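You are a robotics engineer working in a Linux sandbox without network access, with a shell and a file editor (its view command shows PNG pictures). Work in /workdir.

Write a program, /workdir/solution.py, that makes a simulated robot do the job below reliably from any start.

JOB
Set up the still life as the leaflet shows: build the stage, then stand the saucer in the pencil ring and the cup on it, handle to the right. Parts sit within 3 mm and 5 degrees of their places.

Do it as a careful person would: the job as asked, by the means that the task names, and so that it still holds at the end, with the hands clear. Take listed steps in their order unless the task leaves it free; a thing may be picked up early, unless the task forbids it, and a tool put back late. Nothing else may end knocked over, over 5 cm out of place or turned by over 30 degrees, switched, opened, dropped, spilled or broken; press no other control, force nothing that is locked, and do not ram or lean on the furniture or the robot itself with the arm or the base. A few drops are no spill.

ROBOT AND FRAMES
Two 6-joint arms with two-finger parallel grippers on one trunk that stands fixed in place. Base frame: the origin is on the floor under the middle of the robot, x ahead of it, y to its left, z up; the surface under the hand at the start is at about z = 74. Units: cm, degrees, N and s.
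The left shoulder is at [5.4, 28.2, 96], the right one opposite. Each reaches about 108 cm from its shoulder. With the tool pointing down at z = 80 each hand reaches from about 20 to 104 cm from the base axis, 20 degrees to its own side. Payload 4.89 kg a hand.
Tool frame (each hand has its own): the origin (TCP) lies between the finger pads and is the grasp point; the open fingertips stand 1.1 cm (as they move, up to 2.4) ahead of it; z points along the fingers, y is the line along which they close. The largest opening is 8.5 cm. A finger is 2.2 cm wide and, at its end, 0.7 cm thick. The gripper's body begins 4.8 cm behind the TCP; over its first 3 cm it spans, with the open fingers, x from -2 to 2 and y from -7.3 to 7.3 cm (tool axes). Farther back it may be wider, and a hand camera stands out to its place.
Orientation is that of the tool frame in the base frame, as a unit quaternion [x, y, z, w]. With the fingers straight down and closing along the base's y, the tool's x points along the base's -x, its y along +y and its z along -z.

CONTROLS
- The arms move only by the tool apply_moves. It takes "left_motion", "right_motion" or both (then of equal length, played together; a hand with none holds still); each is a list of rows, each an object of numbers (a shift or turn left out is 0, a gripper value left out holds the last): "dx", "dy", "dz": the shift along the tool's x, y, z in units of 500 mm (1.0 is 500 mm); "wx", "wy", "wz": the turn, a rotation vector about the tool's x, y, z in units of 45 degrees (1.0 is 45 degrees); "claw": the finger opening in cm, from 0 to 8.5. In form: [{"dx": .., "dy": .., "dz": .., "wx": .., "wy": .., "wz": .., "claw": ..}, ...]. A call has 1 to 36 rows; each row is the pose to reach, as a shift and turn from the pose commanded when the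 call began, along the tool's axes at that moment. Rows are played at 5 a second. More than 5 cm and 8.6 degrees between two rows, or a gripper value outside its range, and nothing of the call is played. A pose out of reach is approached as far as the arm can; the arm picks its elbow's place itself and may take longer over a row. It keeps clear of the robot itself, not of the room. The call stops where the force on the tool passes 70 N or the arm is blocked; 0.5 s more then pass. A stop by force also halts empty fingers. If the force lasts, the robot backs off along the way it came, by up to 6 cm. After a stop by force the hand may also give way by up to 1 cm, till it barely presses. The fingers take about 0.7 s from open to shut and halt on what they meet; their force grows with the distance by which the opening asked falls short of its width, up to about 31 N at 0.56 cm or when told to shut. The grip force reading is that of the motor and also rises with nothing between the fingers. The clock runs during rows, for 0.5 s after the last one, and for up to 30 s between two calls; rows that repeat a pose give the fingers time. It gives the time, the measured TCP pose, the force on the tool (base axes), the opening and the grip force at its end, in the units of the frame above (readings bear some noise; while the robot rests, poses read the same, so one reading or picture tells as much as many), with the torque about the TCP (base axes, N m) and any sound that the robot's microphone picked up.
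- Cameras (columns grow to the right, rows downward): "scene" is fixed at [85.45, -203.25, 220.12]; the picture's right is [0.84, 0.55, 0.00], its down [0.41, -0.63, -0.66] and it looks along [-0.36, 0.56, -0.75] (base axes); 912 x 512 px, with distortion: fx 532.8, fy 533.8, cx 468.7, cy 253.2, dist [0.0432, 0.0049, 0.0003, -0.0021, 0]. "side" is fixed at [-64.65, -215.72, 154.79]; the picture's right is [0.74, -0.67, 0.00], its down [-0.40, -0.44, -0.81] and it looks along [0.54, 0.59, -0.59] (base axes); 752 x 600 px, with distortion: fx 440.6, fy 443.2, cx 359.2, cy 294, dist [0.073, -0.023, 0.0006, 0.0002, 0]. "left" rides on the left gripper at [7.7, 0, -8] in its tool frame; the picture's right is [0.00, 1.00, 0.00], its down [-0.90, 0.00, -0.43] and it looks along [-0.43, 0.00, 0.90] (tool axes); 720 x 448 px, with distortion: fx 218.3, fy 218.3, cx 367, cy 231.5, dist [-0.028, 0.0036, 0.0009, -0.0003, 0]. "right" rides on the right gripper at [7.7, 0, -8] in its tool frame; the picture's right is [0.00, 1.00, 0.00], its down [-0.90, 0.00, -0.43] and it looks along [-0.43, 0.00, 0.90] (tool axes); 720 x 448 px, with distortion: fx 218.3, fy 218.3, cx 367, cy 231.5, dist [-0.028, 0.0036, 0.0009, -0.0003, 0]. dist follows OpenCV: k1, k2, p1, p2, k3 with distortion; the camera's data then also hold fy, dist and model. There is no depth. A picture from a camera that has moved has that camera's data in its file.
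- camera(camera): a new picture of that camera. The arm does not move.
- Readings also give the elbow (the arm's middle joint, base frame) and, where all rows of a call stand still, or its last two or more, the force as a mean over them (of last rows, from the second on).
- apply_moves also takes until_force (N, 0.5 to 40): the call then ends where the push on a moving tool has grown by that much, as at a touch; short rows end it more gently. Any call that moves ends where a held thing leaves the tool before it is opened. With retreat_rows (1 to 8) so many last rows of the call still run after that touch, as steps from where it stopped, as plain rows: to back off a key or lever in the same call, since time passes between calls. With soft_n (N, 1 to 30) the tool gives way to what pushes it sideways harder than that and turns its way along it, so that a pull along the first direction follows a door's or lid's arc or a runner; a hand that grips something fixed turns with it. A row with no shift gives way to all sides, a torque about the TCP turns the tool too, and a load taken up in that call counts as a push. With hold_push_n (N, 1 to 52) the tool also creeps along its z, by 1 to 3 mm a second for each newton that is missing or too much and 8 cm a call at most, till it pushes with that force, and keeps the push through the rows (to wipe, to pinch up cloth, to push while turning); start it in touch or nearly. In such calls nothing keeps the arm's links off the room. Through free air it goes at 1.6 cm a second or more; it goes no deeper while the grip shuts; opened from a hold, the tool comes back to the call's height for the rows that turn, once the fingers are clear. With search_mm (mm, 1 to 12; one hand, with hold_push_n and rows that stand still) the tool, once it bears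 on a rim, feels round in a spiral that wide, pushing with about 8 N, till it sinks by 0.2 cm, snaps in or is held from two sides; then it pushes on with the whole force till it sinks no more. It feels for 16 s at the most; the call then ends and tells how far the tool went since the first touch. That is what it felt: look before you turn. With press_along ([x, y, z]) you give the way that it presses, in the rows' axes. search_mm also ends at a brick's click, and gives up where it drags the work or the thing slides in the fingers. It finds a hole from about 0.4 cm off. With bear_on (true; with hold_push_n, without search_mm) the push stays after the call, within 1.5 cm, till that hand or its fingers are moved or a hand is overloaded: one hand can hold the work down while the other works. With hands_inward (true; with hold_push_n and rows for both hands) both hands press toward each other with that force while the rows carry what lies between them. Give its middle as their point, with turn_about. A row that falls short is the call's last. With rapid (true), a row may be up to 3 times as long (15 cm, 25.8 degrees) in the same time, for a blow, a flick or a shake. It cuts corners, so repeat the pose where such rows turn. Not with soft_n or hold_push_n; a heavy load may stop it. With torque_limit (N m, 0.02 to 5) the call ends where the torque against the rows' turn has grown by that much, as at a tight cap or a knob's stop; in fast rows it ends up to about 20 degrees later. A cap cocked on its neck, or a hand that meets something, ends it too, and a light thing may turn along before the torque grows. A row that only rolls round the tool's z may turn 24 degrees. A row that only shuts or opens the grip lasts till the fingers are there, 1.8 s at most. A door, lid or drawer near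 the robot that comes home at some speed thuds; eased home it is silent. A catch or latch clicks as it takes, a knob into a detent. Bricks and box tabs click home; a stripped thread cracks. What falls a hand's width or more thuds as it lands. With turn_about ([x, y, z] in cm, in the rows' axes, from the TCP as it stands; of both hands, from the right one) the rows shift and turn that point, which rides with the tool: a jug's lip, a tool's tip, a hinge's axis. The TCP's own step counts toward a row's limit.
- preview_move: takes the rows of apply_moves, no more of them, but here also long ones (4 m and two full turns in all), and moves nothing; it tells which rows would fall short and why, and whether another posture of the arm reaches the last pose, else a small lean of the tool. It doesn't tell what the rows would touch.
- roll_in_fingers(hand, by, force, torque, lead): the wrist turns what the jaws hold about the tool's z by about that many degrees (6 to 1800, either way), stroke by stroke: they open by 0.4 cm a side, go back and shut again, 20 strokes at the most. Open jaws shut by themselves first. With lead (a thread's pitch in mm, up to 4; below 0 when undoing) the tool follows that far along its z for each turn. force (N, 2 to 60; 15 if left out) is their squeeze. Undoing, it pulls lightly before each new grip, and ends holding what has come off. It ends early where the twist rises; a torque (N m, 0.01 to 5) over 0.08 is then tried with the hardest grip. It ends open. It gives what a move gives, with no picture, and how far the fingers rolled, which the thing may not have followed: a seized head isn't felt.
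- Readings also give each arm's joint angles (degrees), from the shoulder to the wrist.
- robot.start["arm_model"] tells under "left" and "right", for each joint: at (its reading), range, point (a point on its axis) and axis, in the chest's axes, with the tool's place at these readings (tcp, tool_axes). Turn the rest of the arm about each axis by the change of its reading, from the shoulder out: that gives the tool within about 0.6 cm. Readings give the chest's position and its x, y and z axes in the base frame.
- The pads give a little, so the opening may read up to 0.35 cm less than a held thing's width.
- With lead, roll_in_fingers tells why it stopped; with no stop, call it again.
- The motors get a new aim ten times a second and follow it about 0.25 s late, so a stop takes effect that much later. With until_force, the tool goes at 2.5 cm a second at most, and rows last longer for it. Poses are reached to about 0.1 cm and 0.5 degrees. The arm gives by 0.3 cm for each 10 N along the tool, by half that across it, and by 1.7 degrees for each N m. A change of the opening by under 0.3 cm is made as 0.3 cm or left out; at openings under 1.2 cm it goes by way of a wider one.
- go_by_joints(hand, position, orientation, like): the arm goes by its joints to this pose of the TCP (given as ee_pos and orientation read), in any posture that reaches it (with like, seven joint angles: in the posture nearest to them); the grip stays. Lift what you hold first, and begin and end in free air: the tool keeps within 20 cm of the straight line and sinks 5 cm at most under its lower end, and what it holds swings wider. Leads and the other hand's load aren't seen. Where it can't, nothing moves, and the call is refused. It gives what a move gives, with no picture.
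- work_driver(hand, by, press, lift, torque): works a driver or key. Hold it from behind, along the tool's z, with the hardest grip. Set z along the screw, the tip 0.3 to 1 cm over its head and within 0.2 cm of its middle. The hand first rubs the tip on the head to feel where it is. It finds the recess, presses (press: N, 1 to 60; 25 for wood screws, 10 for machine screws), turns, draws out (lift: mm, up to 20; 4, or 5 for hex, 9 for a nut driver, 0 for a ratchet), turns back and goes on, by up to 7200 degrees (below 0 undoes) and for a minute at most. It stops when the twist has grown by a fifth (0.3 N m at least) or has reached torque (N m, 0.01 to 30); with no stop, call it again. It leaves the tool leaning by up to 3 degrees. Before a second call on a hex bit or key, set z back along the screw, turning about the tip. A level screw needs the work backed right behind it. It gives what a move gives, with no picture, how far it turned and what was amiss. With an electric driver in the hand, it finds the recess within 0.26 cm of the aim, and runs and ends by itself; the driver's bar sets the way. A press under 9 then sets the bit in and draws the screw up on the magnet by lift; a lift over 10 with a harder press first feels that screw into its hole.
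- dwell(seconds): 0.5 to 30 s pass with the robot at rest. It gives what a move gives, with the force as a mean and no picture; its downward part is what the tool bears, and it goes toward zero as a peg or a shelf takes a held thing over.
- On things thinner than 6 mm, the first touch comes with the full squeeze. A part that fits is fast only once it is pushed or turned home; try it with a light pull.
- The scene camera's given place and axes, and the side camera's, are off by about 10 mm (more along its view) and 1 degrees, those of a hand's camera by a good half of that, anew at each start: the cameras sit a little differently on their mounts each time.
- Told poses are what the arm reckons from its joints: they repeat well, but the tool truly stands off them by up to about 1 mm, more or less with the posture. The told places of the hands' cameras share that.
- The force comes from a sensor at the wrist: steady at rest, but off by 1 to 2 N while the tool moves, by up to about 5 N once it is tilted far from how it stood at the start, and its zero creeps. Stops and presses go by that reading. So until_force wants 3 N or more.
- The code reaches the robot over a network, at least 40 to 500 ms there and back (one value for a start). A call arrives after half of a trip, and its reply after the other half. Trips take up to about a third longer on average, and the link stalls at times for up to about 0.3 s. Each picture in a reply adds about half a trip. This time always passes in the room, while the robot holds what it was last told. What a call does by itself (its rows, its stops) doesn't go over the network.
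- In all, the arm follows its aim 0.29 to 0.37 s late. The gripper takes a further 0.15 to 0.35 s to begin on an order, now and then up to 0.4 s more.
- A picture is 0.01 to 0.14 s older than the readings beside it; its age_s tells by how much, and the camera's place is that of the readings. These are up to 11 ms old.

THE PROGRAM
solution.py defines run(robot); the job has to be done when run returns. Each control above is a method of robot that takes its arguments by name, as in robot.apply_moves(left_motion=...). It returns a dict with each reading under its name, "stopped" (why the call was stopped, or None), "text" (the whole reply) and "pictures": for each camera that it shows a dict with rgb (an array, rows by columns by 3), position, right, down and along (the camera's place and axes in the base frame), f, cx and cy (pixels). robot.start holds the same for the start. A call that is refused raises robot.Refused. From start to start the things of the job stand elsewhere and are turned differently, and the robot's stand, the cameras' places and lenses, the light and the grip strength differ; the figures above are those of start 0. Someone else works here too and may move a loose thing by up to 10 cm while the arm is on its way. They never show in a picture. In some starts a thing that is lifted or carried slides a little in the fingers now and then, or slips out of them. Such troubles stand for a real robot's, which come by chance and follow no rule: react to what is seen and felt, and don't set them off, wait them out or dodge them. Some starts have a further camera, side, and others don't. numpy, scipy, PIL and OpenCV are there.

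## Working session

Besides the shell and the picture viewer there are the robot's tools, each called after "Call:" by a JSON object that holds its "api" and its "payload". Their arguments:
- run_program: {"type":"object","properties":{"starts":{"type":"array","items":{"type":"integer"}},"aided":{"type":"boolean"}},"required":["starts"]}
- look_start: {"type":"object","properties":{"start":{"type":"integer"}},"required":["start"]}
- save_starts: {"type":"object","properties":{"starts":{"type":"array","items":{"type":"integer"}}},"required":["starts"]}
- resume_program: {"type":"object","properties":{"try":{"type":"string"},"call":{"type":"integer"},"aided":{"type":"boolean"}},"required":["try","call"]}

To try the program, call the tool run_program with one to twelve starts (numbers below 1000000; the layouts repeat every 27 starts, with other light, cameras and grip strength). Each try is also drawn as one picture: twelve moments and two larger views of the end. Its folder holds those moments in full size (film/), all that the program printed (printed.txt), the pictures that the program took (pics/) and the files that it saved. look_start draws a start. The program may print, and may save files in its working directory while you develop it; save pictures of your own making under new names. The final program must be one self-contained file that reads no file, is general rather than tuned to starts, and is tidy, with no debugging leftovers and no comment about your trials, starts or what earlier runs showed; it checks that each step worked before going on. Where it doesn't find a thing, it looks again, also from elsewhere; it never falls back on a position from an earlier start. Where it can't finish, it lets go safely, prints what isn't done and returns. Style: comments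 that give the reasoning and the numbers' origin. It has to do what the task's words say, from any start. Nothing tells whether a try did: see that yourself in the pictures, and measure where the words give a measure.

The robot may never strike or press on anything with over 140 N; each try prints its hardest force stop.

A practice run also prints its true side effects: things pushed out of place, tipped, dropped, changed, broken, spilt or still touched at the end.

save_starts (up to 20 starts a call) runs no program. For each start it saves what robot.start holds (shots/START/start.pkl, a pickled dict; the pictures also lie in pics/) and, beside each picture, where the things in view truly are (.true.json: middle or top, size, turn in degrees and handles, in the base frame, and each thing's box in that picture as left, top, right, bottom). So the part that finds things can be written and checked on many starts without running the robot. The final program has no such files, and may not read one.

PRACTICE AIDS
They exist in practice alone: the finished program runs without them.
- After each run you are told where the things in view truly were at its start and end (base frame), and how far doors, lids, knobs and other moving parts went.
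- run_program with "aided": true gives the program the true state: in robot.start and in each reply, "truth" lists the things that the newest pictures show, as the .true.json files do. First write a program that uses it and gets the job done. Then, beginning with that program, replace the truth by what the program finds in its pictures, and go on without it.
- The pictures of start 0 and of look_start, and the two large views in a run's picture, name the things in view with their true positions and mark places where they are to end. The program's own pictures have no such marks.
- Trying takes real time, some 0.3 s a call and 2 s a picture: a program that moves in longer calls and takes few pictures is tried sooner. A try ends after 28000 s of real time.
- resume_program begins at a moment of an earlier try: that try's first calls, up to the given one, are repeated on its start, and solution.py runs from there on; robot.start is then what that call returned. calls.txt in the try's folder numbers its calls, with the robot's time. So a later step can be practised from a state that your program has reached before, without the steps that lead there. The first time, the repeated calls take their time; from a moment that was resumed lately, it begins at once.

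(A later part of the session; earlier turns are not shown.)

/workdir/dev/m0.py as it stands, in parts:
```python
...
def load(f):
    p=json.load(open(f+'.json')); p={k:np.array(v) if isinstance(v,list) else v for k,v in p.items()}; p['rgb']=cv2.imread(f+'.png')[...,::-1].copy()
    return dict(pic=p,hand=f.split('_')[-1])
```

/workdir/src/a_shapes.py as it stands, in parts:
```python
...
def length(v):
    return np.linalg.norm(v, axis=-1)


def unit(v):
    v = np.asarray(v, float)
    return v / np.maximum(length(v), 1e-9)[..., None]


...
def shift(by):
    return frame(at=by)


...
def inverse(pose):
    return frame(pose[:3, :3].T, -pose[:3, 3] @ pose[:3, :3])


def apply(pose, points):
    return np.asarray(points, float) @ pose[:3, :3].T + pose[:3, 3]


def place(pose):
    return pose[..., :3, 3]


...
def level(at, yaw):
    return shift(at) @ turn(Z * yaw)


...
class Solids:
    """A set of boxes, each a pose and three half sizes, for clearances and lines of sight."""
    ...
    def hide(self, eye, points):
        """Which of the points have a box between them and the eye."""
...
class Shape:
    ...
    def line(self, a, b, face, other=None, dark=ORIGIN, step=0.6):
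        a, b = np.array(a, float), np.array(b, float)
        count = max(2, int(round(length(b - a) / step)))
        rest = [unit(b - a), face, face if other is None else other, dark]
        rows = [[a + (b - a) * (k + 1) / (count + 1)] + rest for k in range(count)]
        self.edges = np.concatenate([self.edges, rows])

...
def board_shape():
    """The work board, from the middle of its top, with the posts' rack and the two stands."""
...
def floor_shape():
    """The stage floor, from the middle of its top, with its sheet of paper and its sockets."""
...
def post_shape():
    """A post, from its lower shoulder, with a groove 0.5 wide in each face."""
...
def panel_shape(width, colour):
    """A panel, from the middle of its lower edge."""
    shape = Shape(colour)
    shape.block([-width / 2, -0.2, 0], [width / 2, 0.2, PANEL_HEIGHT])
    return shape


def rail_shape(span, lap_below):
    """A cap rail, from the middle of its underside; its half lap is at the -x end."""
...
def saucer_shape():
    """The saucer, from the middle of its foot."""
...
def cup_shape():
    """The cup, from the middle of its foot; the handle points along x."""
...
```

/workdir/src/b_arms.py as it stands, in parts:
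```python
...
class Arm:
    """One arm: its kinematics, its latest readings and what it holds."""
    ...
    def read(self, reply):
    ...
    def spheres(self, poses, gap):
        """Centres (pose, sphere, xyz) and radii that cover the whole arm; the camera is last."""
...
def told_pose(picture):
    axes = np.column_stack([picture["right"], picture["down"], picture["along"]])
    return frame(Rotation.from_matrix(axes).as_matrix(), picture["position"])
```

```bash
cd /workdir; cat src/b_arms.py; tail -n 120 solution.py
```

```text
# ----------------------------------------------------------------------------------- arms
# Link lengths and joint ranges are those of robot.start["arm_model"].

UPPER_ARM, FOREARM, WRIST_OFFSET, WRIST_LINK, HAND_LENGTH = 42.5, 39.2, 13.4, 10.0, 24.2
MOST_STRETCH = UPPER_ARM + FOREARM - 0.9    # leaves the elbow bent by 17 degrees
DOWN = frame(np.diag([-1.0, 1.0, -1.0]))
OPEN = 8.5


def fingertip(gap):
    """How far the fingertips stand ahead of the TCP: 1.1 when open, 2.4 when nearly shut."""
    return np.sqrt(5.7 ** 2 - (gap / 2 - 0.5) ** 2) - 3.25


def hand_spheres(gap):
    """Spheres (x, y, z, radius) in the tool frame that cover the gripper and its camera."""
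    y, tip = gap / 2, fingertip(gap)
    finger = [(x, y + 0.37, tip - back, 0.37) for x in (-0.8, 0, 0.8) for back in (0.3, 1.0)]
    finger += [(x, y + 0.6, tip - back, 0.6) for x in (-0.6, 0.6) for back in (1.7, 2.5, 3.3)]
    finger += [(x, y + 1.2, tip - 4.4, 1.0) for x in (-1.0, 1.0)]
    for part in np.linspace(0, 1, 4):
        outer = (1 - part) * np.array([y + 2.2, tip - 5.1]) + part * np.array([5.8, -7.8])
        finger += [(x, *outer, 1.0) for x in (-0.5, 0.5)]
    finger += [(1.0, y / 2 + 1.3, -5.2, 1.2), (-1.0, y / 2 + 1.3, -5.2, 1.2), (0, 4.6, -8.6, 1.7)]
    finger = np.array(finger)
    body = [(0, 0, -6.9, 2.1), (0, 0, -9.8, 4.0), (0, 0, -13, 4.2), (0, 0, -17, 4.4),
            (0, 0, -21, 4.6), (0, 0, -25.5, 4.8), (5, 0, -11.5, 1.8), (8.3, 0, -9.3, 2.8)]
    return np.vstack([finger, finger * [1, -1, 1, 1], body])


def tool_pose(at, yaw=0.0, lean=(0.0, 0.0)):
    """The tool pointing down, turned by yaw, its tip then swung toward base x and y by lean."""
    return shift(at) @ turn([lean[1], -lean[0], 0]) @ turn(Z * yaw) @ DOWN


class Arm:
    """One arm: its kinematics, its latest readings and what it holds."""

    def __init__(self, name, start):
        self.name = name
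        self.side = 1 if name == "left" else -1
        self.base = np.add(start["chest position"], start["arm_model"][name]["point"][0])
        self.load = None        # the thing in the fingers
        self.hold = None        # its pose in the tool frame
        self.read(start)
        self.camera = inverse(self.pose) @ told_pose(start["pictures"][name])
        self.mount = np.eye(4)  # from the camera's told pose to its true one
        self.grey = None        # the work board's colour as this camera shows it

    def read(self, reply):
        axes = Rotation.from_quat(reply[self.name + "_orientation"]).as_matrix()
        self.pose = frame(axes, reply[self.name + "_ee_pos"])
        self.gap = float(np.clip(reply[self.name + "_finger_gap"], 0, OPEN))
        self.force = np.array(reply[self.name + "_wrist_force"])
        self.torque = np.array(reply[self.name + "_ft_torque"])
        if self.load:
            self.load.pose = self.pose @ self.hold

    def posture(self, poses):
        """The joints for tool poses, with the elbow up and the wrist as it starts."""
        x, z = poses[:, :3, 0], poses[:, :3, 2]
        hand = place(poses) - HAND_LENGTH * z - self.base
        sideways = np.arcsin(np.minimum(1, WRIST_OFFSET / length(hand[:, :2])))
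        heading = np.arctan2(hand[:, 1], hand[:, 0]) + self.side * sideways
        ahead = np.stack([np.cos(heading), np.sin(heading), 0 * heading], 1)
        left = np.cross(Z, ahead)
        link = unit(np.cross(z, left))
        wrist = hand - WRIST_LINK * link
        out, up = (wrist * ahead).sum(1), wrist[:, 2]
        stretch = np.hypot(out, up)
        bend = np.arccos(np.clip((stretch ** 2 - UPPER_ARM ** 2 - FOREARM ** 2)
                                 / (2 * UPPER_ARM * FOREARM), -1, 1))
        lift = np.arctan2(out, up) - np.arctan2(FOREARM * np.sin(bend),
                                                UPPER_ARM + FOREARM * np.cos(bend))
        elbow = UPPER_ARM * (np.sin(lift)[:, None] * ahead + np.cos(lift)[:, None] * Z)
        return dict(
            stretch=stretch, outward=self.side * left,
            hand=hand + self.base, wrist=wrist + self.base, elbow=elbow + self.base,
            pitch=np.degrees(lift + bend + np.arctan2(link[:, 2], (link * ahead).sum(1))),
            slant=np.degrees(np.arcsin(np.clip((z * left).sum(1), -1, 1))),
            roll=self.side * np.degrees(np.arctan2((np.cross(link, x) * z).sum(1),
                                                   -(link * x).sum(1))))

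    def reaches(self, poses, slack=0.0):
        """Which poses lie well inside the joints' ranges and away from the wrist's lock."""
        q = self.posture(np.reshape(poses, (-1, 4, 4)))
        return ((q["stretch"] < MOST_STRETCH + 0.5 * slack) & (q["stretch"] > 22)
                & (np.abs(q["roll"]) < 166 + 6 * slack) & (np.abs(q["slant"]) < 62 + 6 * slack)
                & (q["pitch"] > -50) & (q["pitch"] < 255))

    def spheres(self, poses, gap):
        """Centres (pose, sphere, xyz) and radii that cover the whole arm; the camera is last."""
        poses = np.reshape(poses, (-1, 4, 4))
        q = self.posture(poses)
        knuckle = q["wrist"] + WRIST_OFFSET * q["outward"]
        inward = -13.8 * q["outward"]   # the upper arm runs inside the forearm
        links = [(q["hand"], q["wrist"], (0.4, 0.75, 1.1), 4.7),
                 (q["wrist"], knuckle, (0.35, 0.7, 1.03), 4.7),
                 (knuckle, q["elbow"], np.linspace(0.14, 1, 7), 4.8),
                 (q["elbow"], q["elbow"] + inward, (0.1, 0.55), 6.5),
                 (q["elbow"] + inward, self.base + inward, (0, 0.2, 0.4), 6.5)]
        centres = [a + part * (b - a) for a, b, parts, _ in links for part in parts]
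        radii = [radius for _, _, parts, radius in links for _ in parts]
        hand = hand_spheres(gap)
        return (np.concatenate([np.stack(centres, 1), carried(poses, hand[:, :3])], 1),
                np.r_[radii, hand[:, 3]])

    def line(self, a, b, step=3.0):
        """Poses from a to b, rolling the way round that the last joint allows."""
        sway = swing(a[:3, 2], b[:3, 2])
        twist = turn_between(turn(sway) @ a, b) @ b[:3, 2]
        for roll in (twist, twist - np.copysign(360, twist)):
            count = int(max(1, np.ceil(length(place(b) - place(a)) / step),
                            np.ceil(np.hypot(length(sway), roll) / min(7.5, 3 * step))))
            part = np.linspace(0, 1, count + 1)[:, None]
            poses = np.tile(np.eye(4), (count + 1, 1, 1))
            poses[:, :3, :3] = (Rotation.from_rotvec(part * sway, degrees=True).as_matrix() @ a[:3, :3]
                                @ Rotation.from_rotvec(part * roll * Z, degrees=True).as_matrix())
            poses[:, :3, 3] = place(a) + part * (place(b) - place(a))
            if np.abs(np.diff(self.posture(poses)["roll"])).max() < 180:
                break
        return poses[1:]


def carried(poses, points):
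    """Points of the tool frame at each of the tool's poses."""
    return points @ poses[:, :3, :3].transpose(0, 2, 1) + place(poses)[:, None]


def told_pose(picture):
    axes = np.column_stack([picture["right"], picture["down"], picture["along"]])
    return frame(Rotation.from_matrix(axes).as_matrix(), picture["position"])



    def read(self, reply):
        axes = Rotation.from_quat(reply[self.name + "_orientation"]).as_matrix()
        self.pose = frame(axes, reply[self.name + "_ee_pos"])
        self.gap = float(np.clip(reply[self.name + "_finger_gap"], 0, OPEN))
        self.force = np.array(reply[self.name + "_wrist_force"])
        self.torque = np.array(reply[self.name + "_ft_torque"])
        if self.load:
            self.load.pose = self.pose @ self.hold

    def posture(self, poses):
        """The joints for tool poses, with the elbow up and the wrist as it starts."""
        x, z = poses[:, :3, 0], poses[:, :3, 2]
        hand = place(poses) - HAND_LENGTH * z - self.base
        sideways = np.arcsin(np.minimum(1, WRIST_OFFSET / length(hand[:, :2])))
        heading = np.arctan2(hand[:, 1], hand[:, 0]) + self.side * sideways
        ahead = np.stack([np.cos(heading), np.sin(heading), 0 * heading], 1)
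        left = np.cross(Z, ahead)
        link = unit(np.cross(z, left))
        wrist = hand - WRIST_LINK * link
        out, up = (wrist * ahead).sum(1), wrist[:, 2]
        stretch = np.hypot(out, up)
        bend = np.arccos(np.clip((stretch ** 2 - UPPER_ARM ** 2 - FOREARM ** 2)
                                 / (2 * UPPER_ARM * FOREARM), -1, 1))
        lift = np.arctan2(out, up) - np.arctan2(FOREARM * np.sin(bend),
                                                UPPER_ARM + FOREARM * np.cos(bend))
        elbow = UPPER_ARM * (np.sin(lift)[:, None] * ahead + np.cos(lift)[:, None] * Z)
        return dict(
            stretch=stretch, outward=self.side * left,
            hand=hand + self.base, wrist=wrist + self.base, elbow=elbow + self.base,
            pitch=np.degrees(lift + bend + np.arctan2(link[:, 2], (link * ahead).sum(1))),
            slant=np.degrees(np.arcsin(np.clip((z * left).sum(1), -1, 1))),
            roll=self.side * np.degrees(np.arctan2((np.cross(link, x) * z).sum(1),
                                                   -(link * x).sum(1))))

    def reaches(self, poses, slack=0.0):
        """Which poses lie well inside the joints' ranges and away from the wrist's lock."""
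        q = self.posture(np.reshape(poses, (-1, 4, 4)))
        return ((q["stretch"] < MOST_STRETCH + 0.5 * slack) & (q["stretch"] > 22)
                & (np.abs(q["roll"]) < 166 + 6 * slack) & (np.abs(q["slant"]) < 62 + 6 * slack)
                & (q["pitch"] > -50) & (q["pitch"] < 255))

    def spheres(self, poses, gap):
        """Centres (pose, sphere, xyz) and radii that cover the whole arm; the camera is last."""
        poses = np.reshape(poses, (-1, 4, 4))
        q = self.posture(poses)
        knuckle = q["wrist"] + WRIST_OFFSET * q["outward"]
        inward = -13.8 * q["outward"]   # the upper arm runs inside the forearm
        links = [(q["hand"], q["wrist"], (0.4, 0.75, 1.1), 4.7),
                 (q["wrist"], knuckle, (0.35, 0.7, 1.03), 4.7),
                 (knuckle, q["elbow"], np.linspace(0.14, 1, 7), 4.8),
                 (q["elbow"], q["elbow"] + inward, (0.1, 0.55), 6.5),
                 (q["elbow"] + inward, self.base + inward, (0, 0.2, 0.4), 6.5)]
        centres = [a + part * (b - a) for a, b, parts, _ in links for part in parts]
        radii = [radius for _, _, parts, radius in links for _ in parts]
        hand = hand_spheres(gap)
        return (np.concatenate([np.stack(centres, 1), carried(poses, hand[:, :3])], 1),
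                np.r_[radii, hand[:, 3]])

    def line(self, a, b, step=3.0):
        """Poses from a to b, rolling the way round that the last joint allows."""
        sway = swing(a[:3, 2], b[:3, 2])
        twist = turn_between(turn(sway) @ a, b) @ b[:3, 2]
        for roll in (twist, twist - np.copysign(360, twist)):
            count = int(max(1, np.ceil(length(place(b) - place(a)) / step),
                            np.ceil(np.hypot(length(sway), roll) / min(7.5, 3 * step))))
            part = np.linspace(0, 1, count + 1)[:, None]
            poses = np.tile(np.eye(4), (count + 1, 1, 1))
            poses[:, :3, :3] = (Rotation.from_rotvec(part * sway, degrees=True).as_matrix() @ a[:3, :3]
                                @ Rotation.from_rotvec(part * roll * Z, degrees=True).as_matrix())
            poses[:, :3, 3] = place(a) + part * (place(b) - place(a))
            if np.abs(np.diff(self.posture(poses)["roll"])).max() < 180:
                break
        return poses[1:]


def carried(poses, points):
    """Points of the tool frame at each of the tool's poses."""
    return points @ poses[:, :3, :3].transpose(0, 2, 1) + place(poses)[:, None]


def told_pose(picture):
    axes = np.column_stack([picture["right"], picture["down"], picture["along"]])
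    return frame(Rotation.from_matrix(axes).as_matrix(), picture["position"])


import pickle
def run(robot):
    arms=[Arm(n,robot.start) for n in('left','right')]; log=[]
    def go(arm,T):
        for k in range(40):
            if arm.reaches(T)[0]: break
            T=shift(unit((arm.base-place(T))*[1,1,0]))@T
        P=arm.line(arm.pose,T,4)
        for i in range(0,len(P),20):
            rows=[]
            for p in P[i:i+20]:
                d=inverse(arm.pose)@p
                rows.append(dict(zip(('dx','dy','dz','wx','wy','wz'),map(float,np.r_[place(d)/50,turn_between(np.eye(4),d)/45]))))
            r=robot.apply_moves(**{arm.name+'_motion':rows+rows[-1:]})
            for a in arms:a.read(r)
            if r['stopped'] or length(place(arm.pose)-place(p))>.4: print('short',arm.name,place(p),place(arm.pose),r['stopped'])
    def snap(arm,tag):
        r=robot.camera(camera=arm.name); p=dict(r['pictures'][arm.name]); p['png']=cv2.imencode('.png',p.pop('rgb'))[1]
        log.append(dict(tag=tag,hand=arm.name,pic=p,arms={a.name:(a.pose,a.gap) for a in arms},truth=r['truth']))
    T=robot.start['truth']; F=np.array([t for t in T if t['name']=='stage floor'][0]['centre'])+Z
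    o=[t for t in T if 'orange' in t['name']][0]; B=np.array(o['centre'])-turn(Z*o['yaw'])[:3,:3]@[31,12.8,7.4]
    for a in arms: go(a,tool_pose([74,24*a.side,112]))
    for a in arms: snap(a,'first')
    go(arms[1],tool_pose([55,-36,110]))
    for a in arms:
        s=a.side
        for dx,dy,dz,yaw,f,l in [(-6,16,25,-20,0,25),(-4,10,24,-85,15,10),(2,6,24,-165,25,0),(-7,-4,24,70,10,0),(-10,4,25,0,0,0),(-5,0,13,0,15,0)]:
            go(a,tool_pose(F+[dx,dy*s,dz],yaw*s,(f,-l*s))); snap(a,'cal')
        go(a,shift(14*Z-5*X)@a.pose)
        go(a,tool_pose(B+[10,32*s,27],-150*s,(22,0))); snap(a,'side')
        go(a,tool_pose(B+[-6,38*s,27],0)); snap(a,'side')
        go(a,tool_pose([55,36*s,110]))
    st={k:v for k,v in robot.start.items() if k!='pictures'}; st['pictures']={n:{k:v for k,v in p.items() if k!='rgb'} for n,p in robot.start['pictures'].items()}
    pickle.dump(dict(start=st,log=log),open('log.pkl','wb'))
```

```bash
cd /workdir; cat runs/009_*/printed.txt | head -20; cat dev/mont.py dev/truth.py; ls runs/009_start27 runs/009_start27/pics | head -30
python3 - <<'E'
import pickle
d=pickle.load(open('runs/009_start27/log.pkl','rb'))
print(len(d['log']), d['log'][0]['pic'].keys())
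for t in d['start']['truth']: print(t)
print({k:v for k,v in d['log'][0]['pic'].items() if k!='png'})
E
```

```text
import sys, cv2, numpy as np
def mont(files,out,cols=2,scale=1.0,crop=None):
    ims=[]
    for f in files:
        im=cv2.imread(f) if isinstance(f,str) else f
        if crop: im=im[crop[1]:crop[3],crop[0]:crop[2]]
        im=cv2.resize(im,None,fx=scale,fy=scale,interpolation=cv2.INTER_CUBIC if scale>1 else cv2.INTER_AREA)
        if isinstance(f,str): cv2.putText(im,f[-28:],(5,15),0,0.45,(0,255,255),1)
        ims.append(im)
    h=max(i.shape[0] for i in ims); w=max(i.shape[1] for i in ims)
    rows=(len(ims)+cols-1)//cols
    M=np.zeros((rows*h,cols*w,3),np.uint8)
    for k,i in enumerate(ims):
        M[k//cols*h:k//cols*h+i.shape[0],k%cols*w:k%cols*w+i.shape[1]]=i
    cv2.imwrite(out,M)
if __name__=='__main__':
    mont(sys.argv[4:],sys.argv[1],int(sys.argv[2]),float(sys.argv[3]))
import json,glob
def truth(s):
    d={}
    for f in sorted(glob.glob(f'/workdir/shots/{s}/pics/*.true.json')):
        for t in json.load(open(f))['things']:
            d[(t['name'],tuple(t['centre']) if 'centre' in t else None)]=t
    return list(d.values())
if __name__=='__main__':
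    import pickle
    for s in range(27):
        st=pickle.load(open(f'/workdir/shots/{s}/start.pkl','rb'))
        print('---',s,st['left_ee_pos'],st['right_ee_pos'],list(st['pictures']), st['chest position'], st['pictures']['left']['f'],st['pictures']['left']['rgb'].shape)
        for t in sorted(truth(s),key=lambda t:t['name']):
            print('  ',t['name'][:18].ljust(18),t.get('centre'),t['size'],t['yaw'],t['tilt'],t['foot_top_z'],{k:v for k,v in t.items() if k not in('name','centre','size','yaw','tilt','foot_top_z','box')} or '')
runs/009_start27:
calls.txt
film
film.png
log.pkl
pics
printed.txt
solution.py

runs/009_start27/pics:
000_left.json
000_left.png
000_right.json
000_right.png
000_scene.json
000_scene.png
000_side.json
000_side.png
003_left.json
003_left.png
004_right.json
004_right.png
008_left.json
008_left.png
011_left.json
011_left.png
013_left.json
013_left.png
017_left.json
017_left.png
18 dict_keys(['position', 'right', 'down', 'along', 'f', 'cx', 'cy', 'fy', 'dist', 'model', 'age_s', 'png'])
{'name': 'stage floor', 'centre': [85.9, 4.2, 76.2], 'size': [23.0, 19.0, 2.0], 'yaw': 100.0, 'tilt': 0, 'foot_top_z': [75.2, 77.2]}
{'name': 'grooved post', 'centre': [87.1, 43.8, 84.9], 'size': [2.4, 2.4, 18.4], 'yaw': -86.0, 'tilt': 0, 'foot_top_z': [75.7, 94.1]}
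{'name': 'grooved post', 'centre': [87.5, 36.8, 84.9], 'size': [2.4, 2.4, 18.4], 'yaw': -86.0, 'tilt': 0, 'foot_top_z': [75.7, 94.1]}
{'name': 'grooved post', 'centre': [88.0, 29.8, 84.9], 'size': [2.4, 2.4, 18.4], 'yaw': -86.0, 'tilt': 0, 'foot_top_z': [75.7, 94.1]}
{'name': 'orange back panel', 'centre': [94.4, -25.9, 82.6], 'size': [18.2, 0.4, 14.8], 'yaw': -86.0, 'tilt': 2, 'foot_top_z': [75.2, 90.0]}
{'name': 'black side panel', 'centre': [73.4, 23.5, 82.6], 'size': [14.2, 0.4, 14.8], 'yaw': 4.0, 'tilt': 2, 'foot_top_z': [75.2, 90.0]}
{'name': 'long cap rail', 'centre': [101.1, -30.1, 75.2], 'size': [22.0, 2.4, 1.4], 'yaw': 80.0, 'tilt': 33, 'foot_top_z': [74.0, 76.5]}
{'name': 'short cap rail', 'centre': [71.2, 33.9, 75.9], 'size': [2.4, 18.0, 1.4], 'yaw': -52.0, 'tilt': 0, 'foot_top_z': [75.2, 76.6]}
{'name': 'small saucer', 'centre': [66.8, -18.3, 76.2], 'size': [12.0, 11.7, 2.1], 'yaw': -82.0, 'tilt': 0, 'foot_top_z': [75.2, 77.3]}
{'name': 'small coffee cup', 'centre': [84.9, -36.4, 77.8], 'size': [8.6, 6.0, 5.2], 'yaw': -67.0, 'tilt': 0, 'foot_top_z': [75.2, 80.4]}
{'name': 'still life work board', 'centre': [79.7, 4.2, 75.7], 'size': [86.0, 32.0, 3.4], 'yaw': -86.0, 'tilt': 0, 'foot_top_z': [74.0, 77.4]}
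{'position': array([ 66.3 ,  24.  , 119.99]), 'right': array([ 1.e-03,  1.e+00, -7.e-04]), 'down': array([ 9.030e-01, -7.000e-04,  4.296e-01]), 'along': array([ 0.4296, -0.0011, -0.903 ]), 'f': 218.3, 'cx': 367.0, 'cy': 231.5, 'fy': 218.3, 'dist': array([-0.028 ,  0.0036,  0.0009, -0.0003,  0.    ]), 'model': 'radial', 'age_s': 0.106}
```

```bash
cd /workdir; mkdir -p /tmp/v; python3 - <<'E'
import pickle,cv2,numpy as np
d=pickle.load(open('runs/009_start27/log.pkl','rb'))
ims=[cv2.imdecode(e['pic']['png'],1)[:,:,::-1] for e in d['log']]
sel=[0,1,2,3,4,5,6,7,8,9]
ims=[ims[i] for i in sel]
rows=[np.hstack(ims[i:i+2]) for i in range(0,6,2)]
cv2.imwrite('/tmp/v/a.png',np.vstack(rows))
rows=[np.hstack(ims[i:i+2]) for i in range(6,10,2)]
cv2.imwrite('/tmp/v/b.png',np.vstack(rows))
E
```

```text
(no output)
```

View /tmp/v/a.png

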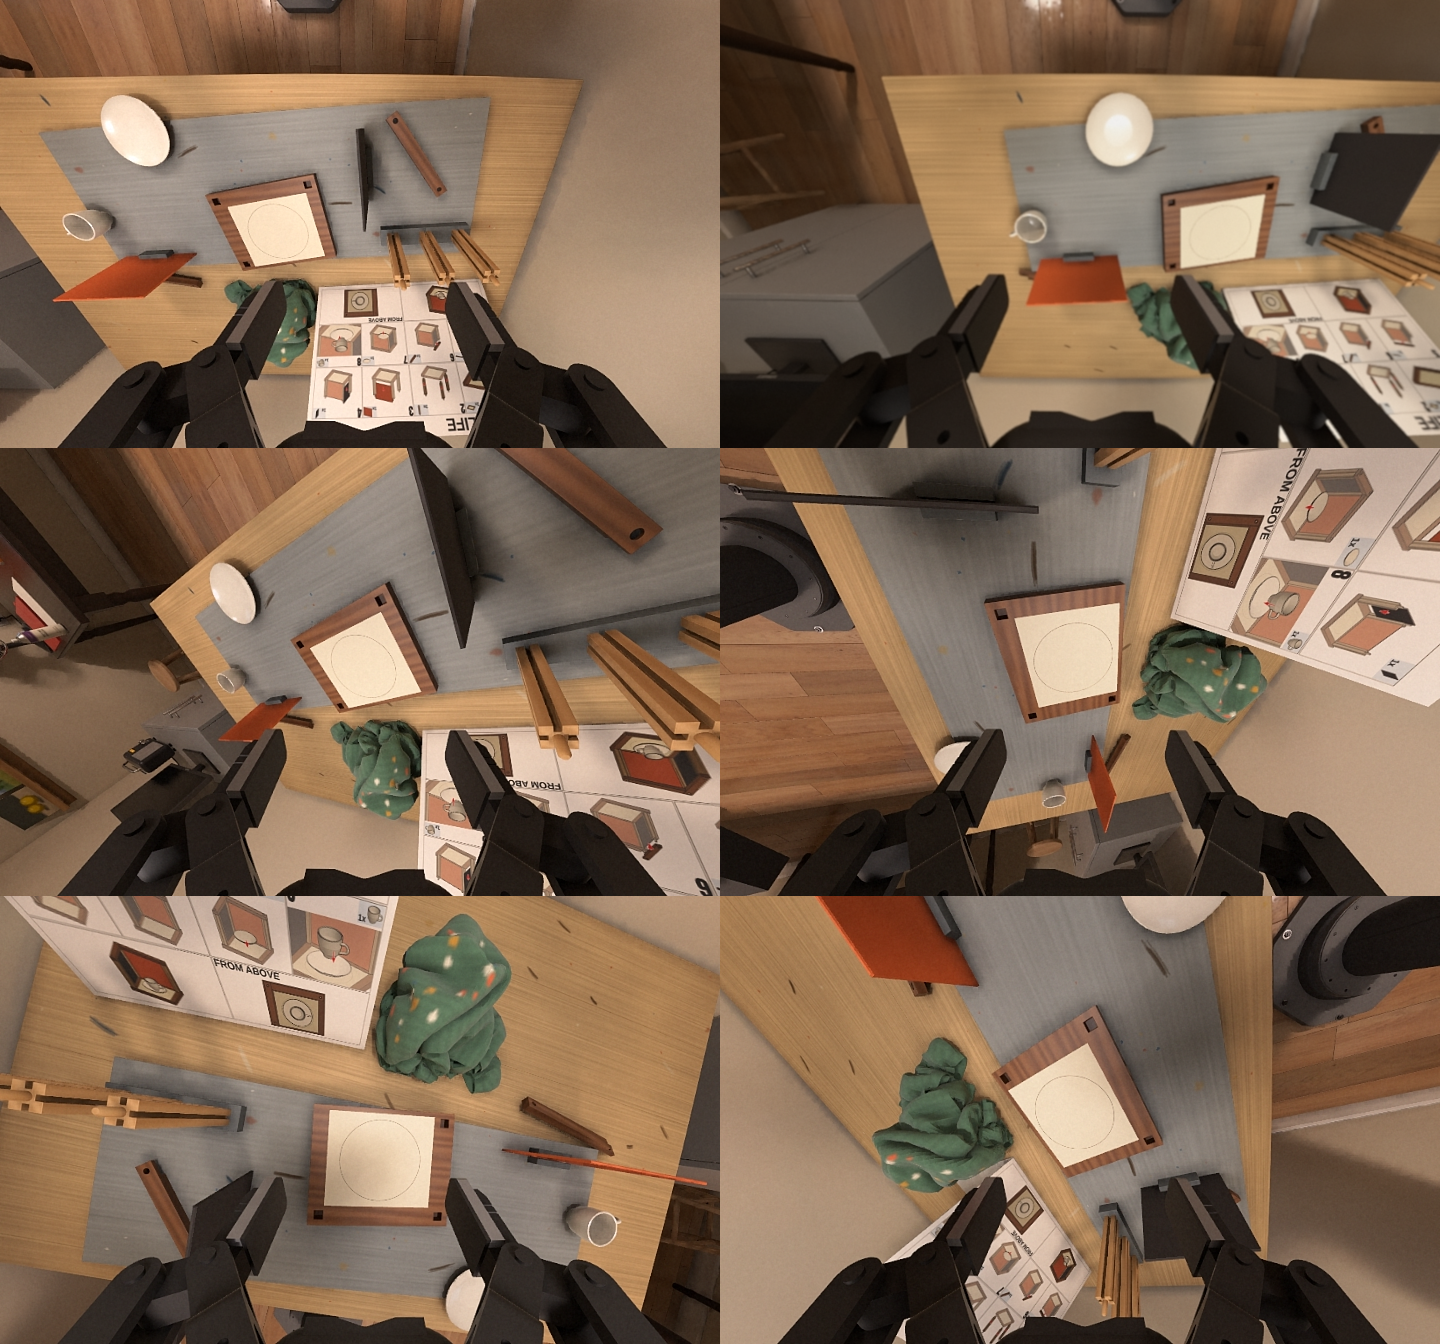

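```bash
cd /workdir; python3 - <<'E'
import pickle,cv2,numpy as np
ims=[]
for s in (28,30,35,37,38,39,40,41,42,46,48,27):
    d=pickle.load(open(f'runs/009_start{s}/log.pkl','rb'))
    for e in d['log'][:2]:
        im=cv2.imdecode(e['pic']['png'],1)[:,:,::-1]
        im=cv2.resize(im,None,fx=.5,fy=.5,interpolation=cv2.INTER_AREA).copy()
        cv2.putText(im,str(s),(4,14),0,.5,(0,255,255),1)
        ims.append(im)
cv2.imwrite('/tmp/v/a.png',np.vstack([np.hstack(ims[i:i+4]) for i in range(0,24,4)]))
E
```

```text
(no output)
```

View /tmp/v/a.png

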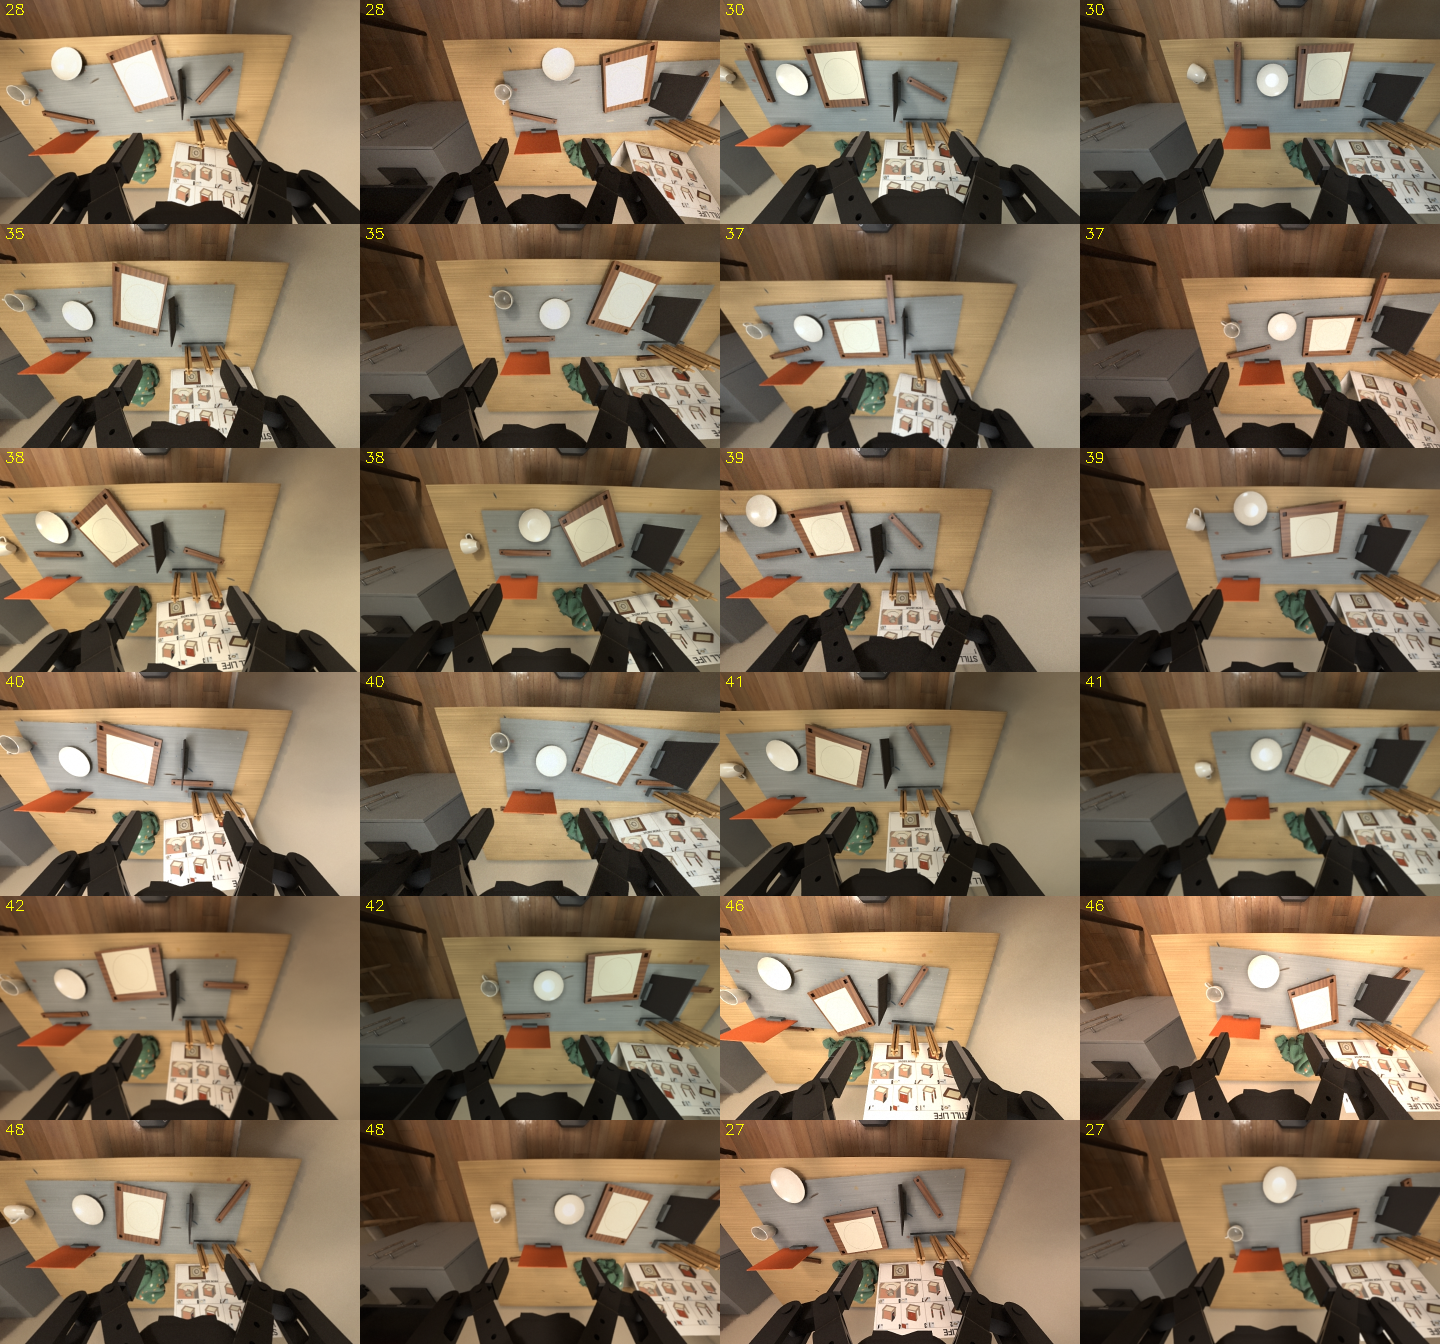

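```bash
cd /workdir; cat > dev/tp.py <<'E'
# truth -> model poses (dev only); needs the src names in scope
def truth_poses(T):
    out={}; posts=[]
    for t in T:
        n=t['name']; c=np.array(t.get('centre',[0,0,0]),float); y=t['yaw']
        if n=='stage floor': out['floor']=level(c+Z,y)
        elif n=='grooved post': posts.append(level(c-7.6*Z,y))
        elif 'orange' in n: out['orange']=level(c-7.4*Z,y)
        elif 'black' in n: out['black']=level(c-7.4*Z,y)
        elif 'long' in n: out['long']=level(c-.7*Z,y)
        elif 'short' in n: out['short']=level(c-.7*Z,y-90)
        elif 'saucer' in n: out['saucer']=level(c-1.05*Z,y)
        elif 'cup' in n: out['cup']=level(c-2.6*Z,y)@shift(-1.2*X)
        elif 'board' in n: out['board']=level(c-.5*Z,y)
    for i,p in enumerate(posts): out['post%d'%i]=p
    return out
def truth_tilts(T):
    k={'stage floor':'floor','orange back panel':'orange','black side panel':'black','long cap rail':'long','short cap rail':'short','small saucer':'saucer','small coffee cup':'cup'}
    return {k[t['name']]:t['tilt'] for t in T if t['name'] in k}
E
cat > /tmp/cs.py <<'E'
import pickle
exec(open('src/a_shapes.py').read()); exec(open('src/b_arms.py').read()); exec(open('dev/tp.py').read())
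from collections import defaultdict
S=defaultdict(list); rng=np.random.default_rng(0)
sh=dict(floor=floor_shape(),board=board_shape(),orange=panel_shape(18.2,'o'),black=panel_shape(14.2,'b'),long=rail_shape(9.8,True),short=rail_shape(7.8,False),saucer=saucer_shape(),cup=cup_shape(),post0=post_shape(),post1=post_shape(),post2=post_shape())
U=lambda a,b,n=150: rng.uniform(a,b,(n,3))
greys=[]
for s in (27,28,30,35,37,38,39,40,41,42,46,48):
    d=pickle.load(open(f'runs/009_start{s}/log.pkl','rb'))
    P={}
    for T in [d['start']['truth']]+[e['truth'] for e in d['log']]:
        q=truth_poses(T)
        if 'post2' not in q: q={k:v for k,v in q.items() if not k.startswith('post')}
        P.update(q)
    tl=truth_tilts(d['start']['truth'])
    if 'board' not in P: P['board']=P['orange']@shift([-31,-12.8,0])
    arms={n:Arm(n,d['start']) for n in('left','right')}
    sol=Solids([(P[k]@l,h) for k in P for l,h in sh[k].boxes])
    gl=defaultdict(list)
    for e in d['log']:
        p=e['pic']; im=cv2.GaussianBlur(cv2.imdecode(p['png'],1).astype(np.float32),(0,0),.8); C=told_pose(p)
        sp=[arms[n].spheres(*e['arms'][n]) for n in arms]
        cen=np.vstack([c[0][:-2] if n==e['hand'] else c[0] for (c,r),n in zip(sp,arms)]); rad=np.concatenate([r[:-2] if n==e['hand'] else r for (c,r),n in zip(sp,arms)])
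        def samp(W,lift=.6):
            eye=place(C); w=unit(eye-W); ok=~sol.hide(eye,W+lift*w)
            t=np.clip(((cen-eye)@(-w.T)),0,length(W-eye)); dd=length(eye+t[...,None]*(-w)-cen[:,None]); ok&=~((dd<rad[:,None]+.7)&(t>1)).any(0)
            c=apply(inverse(C),W); ok&=c[:,2]>.4*length(c)
            px=cv2.projectPoints(c,np.zeros(3),np.zeros(3),np.array([[p['f'],0,p['cx']],[0,p['fy'],p['cy']],[0,0,1]]),p['dist'])[0][:,0].round().astype(int)
            ok&=(px[:,0]>=0)&(px[:,0]<720)&(px[:,1]>=0)&(px[:,1]<448)
            v=np.log(im[px[ok,1],px[ok,0]]+4); return np.c_[v[:,0]-v[:,1],v[:,1]-v[:,2],v[:,1]]
        b=samp(apply(P['board'],U([-41,-14,0],[41,14,0],400)))
        g=np.median(b,0); gl[e['hand']].append(g)
        S['grey'].append(b-g)
        S['bench'].append(samp(apply(P['board'],U([-50,-21,-1.2],[50,-18,-1.2])))-g)
        S['bench'].append(samp(apply(P['board'],U([22,18,-1.2],[50,28,-1.2])))-g)
        S['paper'].append(samp(apply(P['floor'],U([-6,-7,0],[7,5,0])))-g)
        S['floor'].append(samp(apply(P['floor'],U([-10,-5,0],[-9.6,5,0])))-g)
        S['orange'].append(samp(apply(P['orange'],U([-7,0,4],[7,0,13])),1.5)-g)
        S['black'].append(samp(apply(P['black'],U([-5,0,4],[5,0,13])),1.5)-g)
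        for k in('long','short'): S['rail'].append(samp(apply(P[k],U([-5,-.2,1],[5,.2,1])),1.2)-g)
        for k in range(3): S['post'].append(samp(apply(P['post%d'%k],U([-.6,-.6,2],[.6,.6,14],50)),3.5)-g)
        S['saucer'].append(samp(apply(P['saucer'],U([-3.3,-3.3,1.8],[3.3,3.3,1.8])))-g)
        S['cup'].append(samp(apply(P['cup'],U([-1.3,-1.3,2.5],[1.3,1.3,4.8])),5)-g)
    print(s,{h:(np.round(np.median(v,0),2).tolist(),np.round(np.ptp(v,axis=0),2).tolist()) for h,v in gl.items()})
np.set_printoptions(precision=2,suppress=True)
for k,v in S.items():
    v=np.vstack(v); print(k.ljust(7),len(v),*[np.percentile(v[:,i],[2,10,50,90,98]) for i in range(3)])
pickle.dump({k:np.vstack(v) for k,v in S.items()},open('/tmp/cs.pkl','wb'))
E
python3 /tmp/cs.py
```

```text
Traceback (most recent call last):
  File "/tmp/cs.py", line 12, in <module>
    q=truth_poses(T)
  File "<string>", line 5, in truth_poses
KeyError: 'yaw'
```

```bash
cd /workdir; sed -i "s/y=t\['yaw'\]/y=t.get('yaw',0)/" dev/tp.py; python3 /tmp/cs.py; python3 -c "import matplotlib; print(matplotlib.__version__)"
```

```text
27 {'left': ([0.07999999821186066, 0.07000000029802322, 4.849999904632568], [0.009999999776482582, 0.009999999776482582, 0.20999999344348907]), 'right': ([0.03999999910593033, 0.07000000029802322, 4.980000019073486], [0.009999999776482582, 0.009999999776482582, 0.23999999463558197])}
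28 {'left': ([0.029999999329447746, 0.07999999821186066, 5.269999980926514], [0.0, 0.0, 0.2199999988079071]), 'right': ([0.05000000074505806, 0.07000000029802322, 5.199999809265137], [0.009999999776482582, 0.0, 0.12999999523162842])}
30 {'left': ([-0.05999999865889549, 0.019999999552965164, 4.929999828338623], [0.009999999776482582, 0.009999999776482582, 0.3100000023841858]), 'right': ([-0.07000000029802322, -0.0, 4.929999828338623], [0.019999999552965164, 0.009999999776482582, 0.2199999988079071])}
35 {'left': ([-0.009999999776482582, 0.07000000029802322, 5.150000095367432], [0.009999999776482582, 0.009999999776482582, 0.11999999731779099]), 'right': ([-0.0, 0.07000000029802322, 5.070000171661377], [0.009999999776482582, 0.009999999776482582, 0.14000000059604645])}
37 {'left': ([-0.029999999329447746, 0.009999999776482582, 4.949999809265137], [0.0, 0.0, 0.17000000178813934]), 'right': ([0.05999999865889549, 0.07000000029802322, 5.019999980926514], [0.0, 0.0, 0.1599999964237213])}
38 {'left': ([0.0, 0.10999999940395355, 4.960000038146973], [0.009999999776482582, 0.009999999776482582, 0.10999999940395355]), 'right': ([-0.019999999552965164, 0.07999999821186066, 4.909999847412109], [0.009999999776482582, 0.009999999776482582, 0.20000000298023224])}
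39 {'left': ([0.0, 0.05000000074505806, 4.980000019073486], [0.0, 0.009999999776482582, 0.10999999940395355]), 'right': ([-0.0, 0.029999999329447746, 4.960000038146973], [0.009999999776482582, 0.009999999776482582, 0.10000000149011612])}
40 {'left': ([0.009999999776482582, 0.03999999910593033, 5.130000114440918], [0.009999999776482582, 0.009999999776482582, 0.1599999964237213]), 'right': ([-0.029999999329447746, 0.029999999329447746, 5.139999866485596], [0.0, 0.009999999776482582, 0.20999999344348907])}
41 {'left': ([-0.009999999776482582, 0.09000000357627869, 4.889999866485596], [0.009999999776482582, 0.009999999776482582, 0.18000000715255737]), 'right': ([-0.029999999329447746, 0.05000000074505806, 4.96999979019165], [0.019999999552965164, 0.009999999776482582, 0.09000000357627869])}
42 {'left': ([0.07000000029802322, 0.11999999731779099, 5.019999980926514], [0.0, 0.009999999776482582, 0.17000000178813934]), 'right': ([-0.05000000074505806, 0.07000000029802322, 4.920000076293945], [0.009999999776482582, 0.009999999776482582, 0.15000000596046448])}
46 {'left': ([0.03999999910593033, 0.07999999821186066, 5.210000038146973], [0.009999999776482582, 0.009999999776482582, 0.05999999865889549]), 'right': ([0.07999999821186066, 0.09000000357627869, 5.289999961853027], [0.009999999776482582, 0.009999999776482582, 0.15000000596046448])}
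48 {'left': ([0.029999999329447746, 0.07999999821186066, 4.960000038146973], [0.009999999776482582, 0.009999999776482582, 0.15000000596046448]), 'right': ([0.05000000074505806, 0.10000000149011612, 4.960000038146973], [0.009999999776482582, 0.009999999776482582, 0.10000000149011612])}
grey    39455 [-0.02 -0.01  0.    0.02  0.19] [-0.02 -0.01  0.    0.02  0.13] [-0.9  -0.27  0.    0.08  0.13]
bench   27297 [0.1  0.18 0.2  0.22 0.32] [0.26 0.28 0.3  0.33 0.38] [-0.67 -0.16  0.04  0.13  0.18]
paper   29198 [-0.08 -0.03  0.03  0.06  0.07] [-0.09 -0.06  0.08  0.1   0.12] [0.18 0.28 0.41 0.49 0.54]
floor   28674 [0.18 0.23 0.32 0.37 0.39] [0.07 0.12 0.23 0.3  0.33] [-0.75 -0.51 -0.36 -0.18 -0.08]
orange  15425 [0.66 0.76 0.8  0.82 0.84] [0.51 0.56 0.61 0.65 0.68] [-1.07 -0.98 -0.74 -0.49 -0.38]
black   19689 [0.07 0.09 0.11 0.16 0.19] [0.01 0.03 0.06 0.18 0.22] [-1.73 -1.63 -1.3  -1.18 -1.08]
rail    33608 [0.17 0.25 0.37 0.42 0.44] [0.08 0.14 0.31 0.37 0.41] [-1.14 -0.7  -0.52 -0.3  -0.14]
post    14645 [0.16 0.26 0.31 0.37 0.45] [0.19 0.36 0.42 0.54 0.73] [-1.47 -0.97 -0.45 -0.21 -0.04]
saucer  25163 [-0.08 -0.03  0.02  0.05  0.07] [-0.09 -0.06  0.02  0.05  0.06] [0.23 0.3  0.45 0.53 0.59]
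cup     17713 [0.01 0.04 0.06 0.09 0.15] [-0.01  0.03  0.07  0.1   0.16] [-0.51 -0.22  0.04  0.46  0.54]Traceback (most recent call last):
  File "<string>", line 1, in <module>
    import matplotlib; print(matplotlib.__version__)
    ^^^^^^^^^^^^^^^^^
ModuleNotFoundError: No module named 'matplotlib'
```

```bash
cd /workdir; python3 - <<'E'
import pickle,cv2,numpy as np
S=pickle.load(open('/tmp/cs.pkl','rb'))
col=dict(grey=(128,128,128),bench=(0,220,220),paper=(255,200,0),floor=(0,0,160),orange=(0,128,255),black=(0,0,0),rail=(200,0,200),post=(0,170,0),saucer=(255,0,0),cup=(0,0,255))
A=np.full((600,700,3),255,np.uint8);B=A.copy()
pts=[(k,v[i]) for k,v in S.items() for i in np.random.randint(0,len(v),3000)]
np.random.shuffle(pts)
for t in np.arange(-.1,.9,.1):
    cv2.line(A,(int((t+.15)*800),0),(int((t+.15)*800),600),(220,220,220));cv2.line(A,(0,int(600-(t+.15)*700)),(700,int(600-(t+.15)*700)),(220,220,220))
    cv2.putText(A,'%.1f'%t,(int((t+.15)*800),595),0,.4,(0,0,0));cv2.putText(A,'%.1f'%t,(0,int(600-(t+.15)*700)),0,.4,(0,0,0))
for t in np.arange(-.2,1.4,.2):
    cv2.line(B,(int((t+.25)*500),0),(int((t+.25)*500),600),(220,220,220));cv2.putText(B,'%.1f'%t,(int((t+.25)*500),595),0,.4,(0,0,0))
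for t in np.arange(-2,.8,.25):
    cv2.line(B,(0,int(600-(t+2.2)*200)),(700,int(600-(t+2.2)*200)),(220,220,220));cv2.putText(B,'%.2f'%t,(0,int(600-(t+2.2)*200)),0,.4,(0,0,0))
for k,(u,v,l) in pts:
    cv2.circle(A,(int((u+.15)*800),int(600-(v+.15)*700)),0,col[k])
    cv2.circle(B,(int((u+v+.25)*500),int(600-(l+2.2)*200)),0,col[k])
for i,k in enumerate(col): cv2.putText(A,k,(40,20+16*i),0,.5,col[k])
cv2.imwrite('/tmp/v/a.png',np.hstack([A,B]))
E
```

```text
(no output)
```

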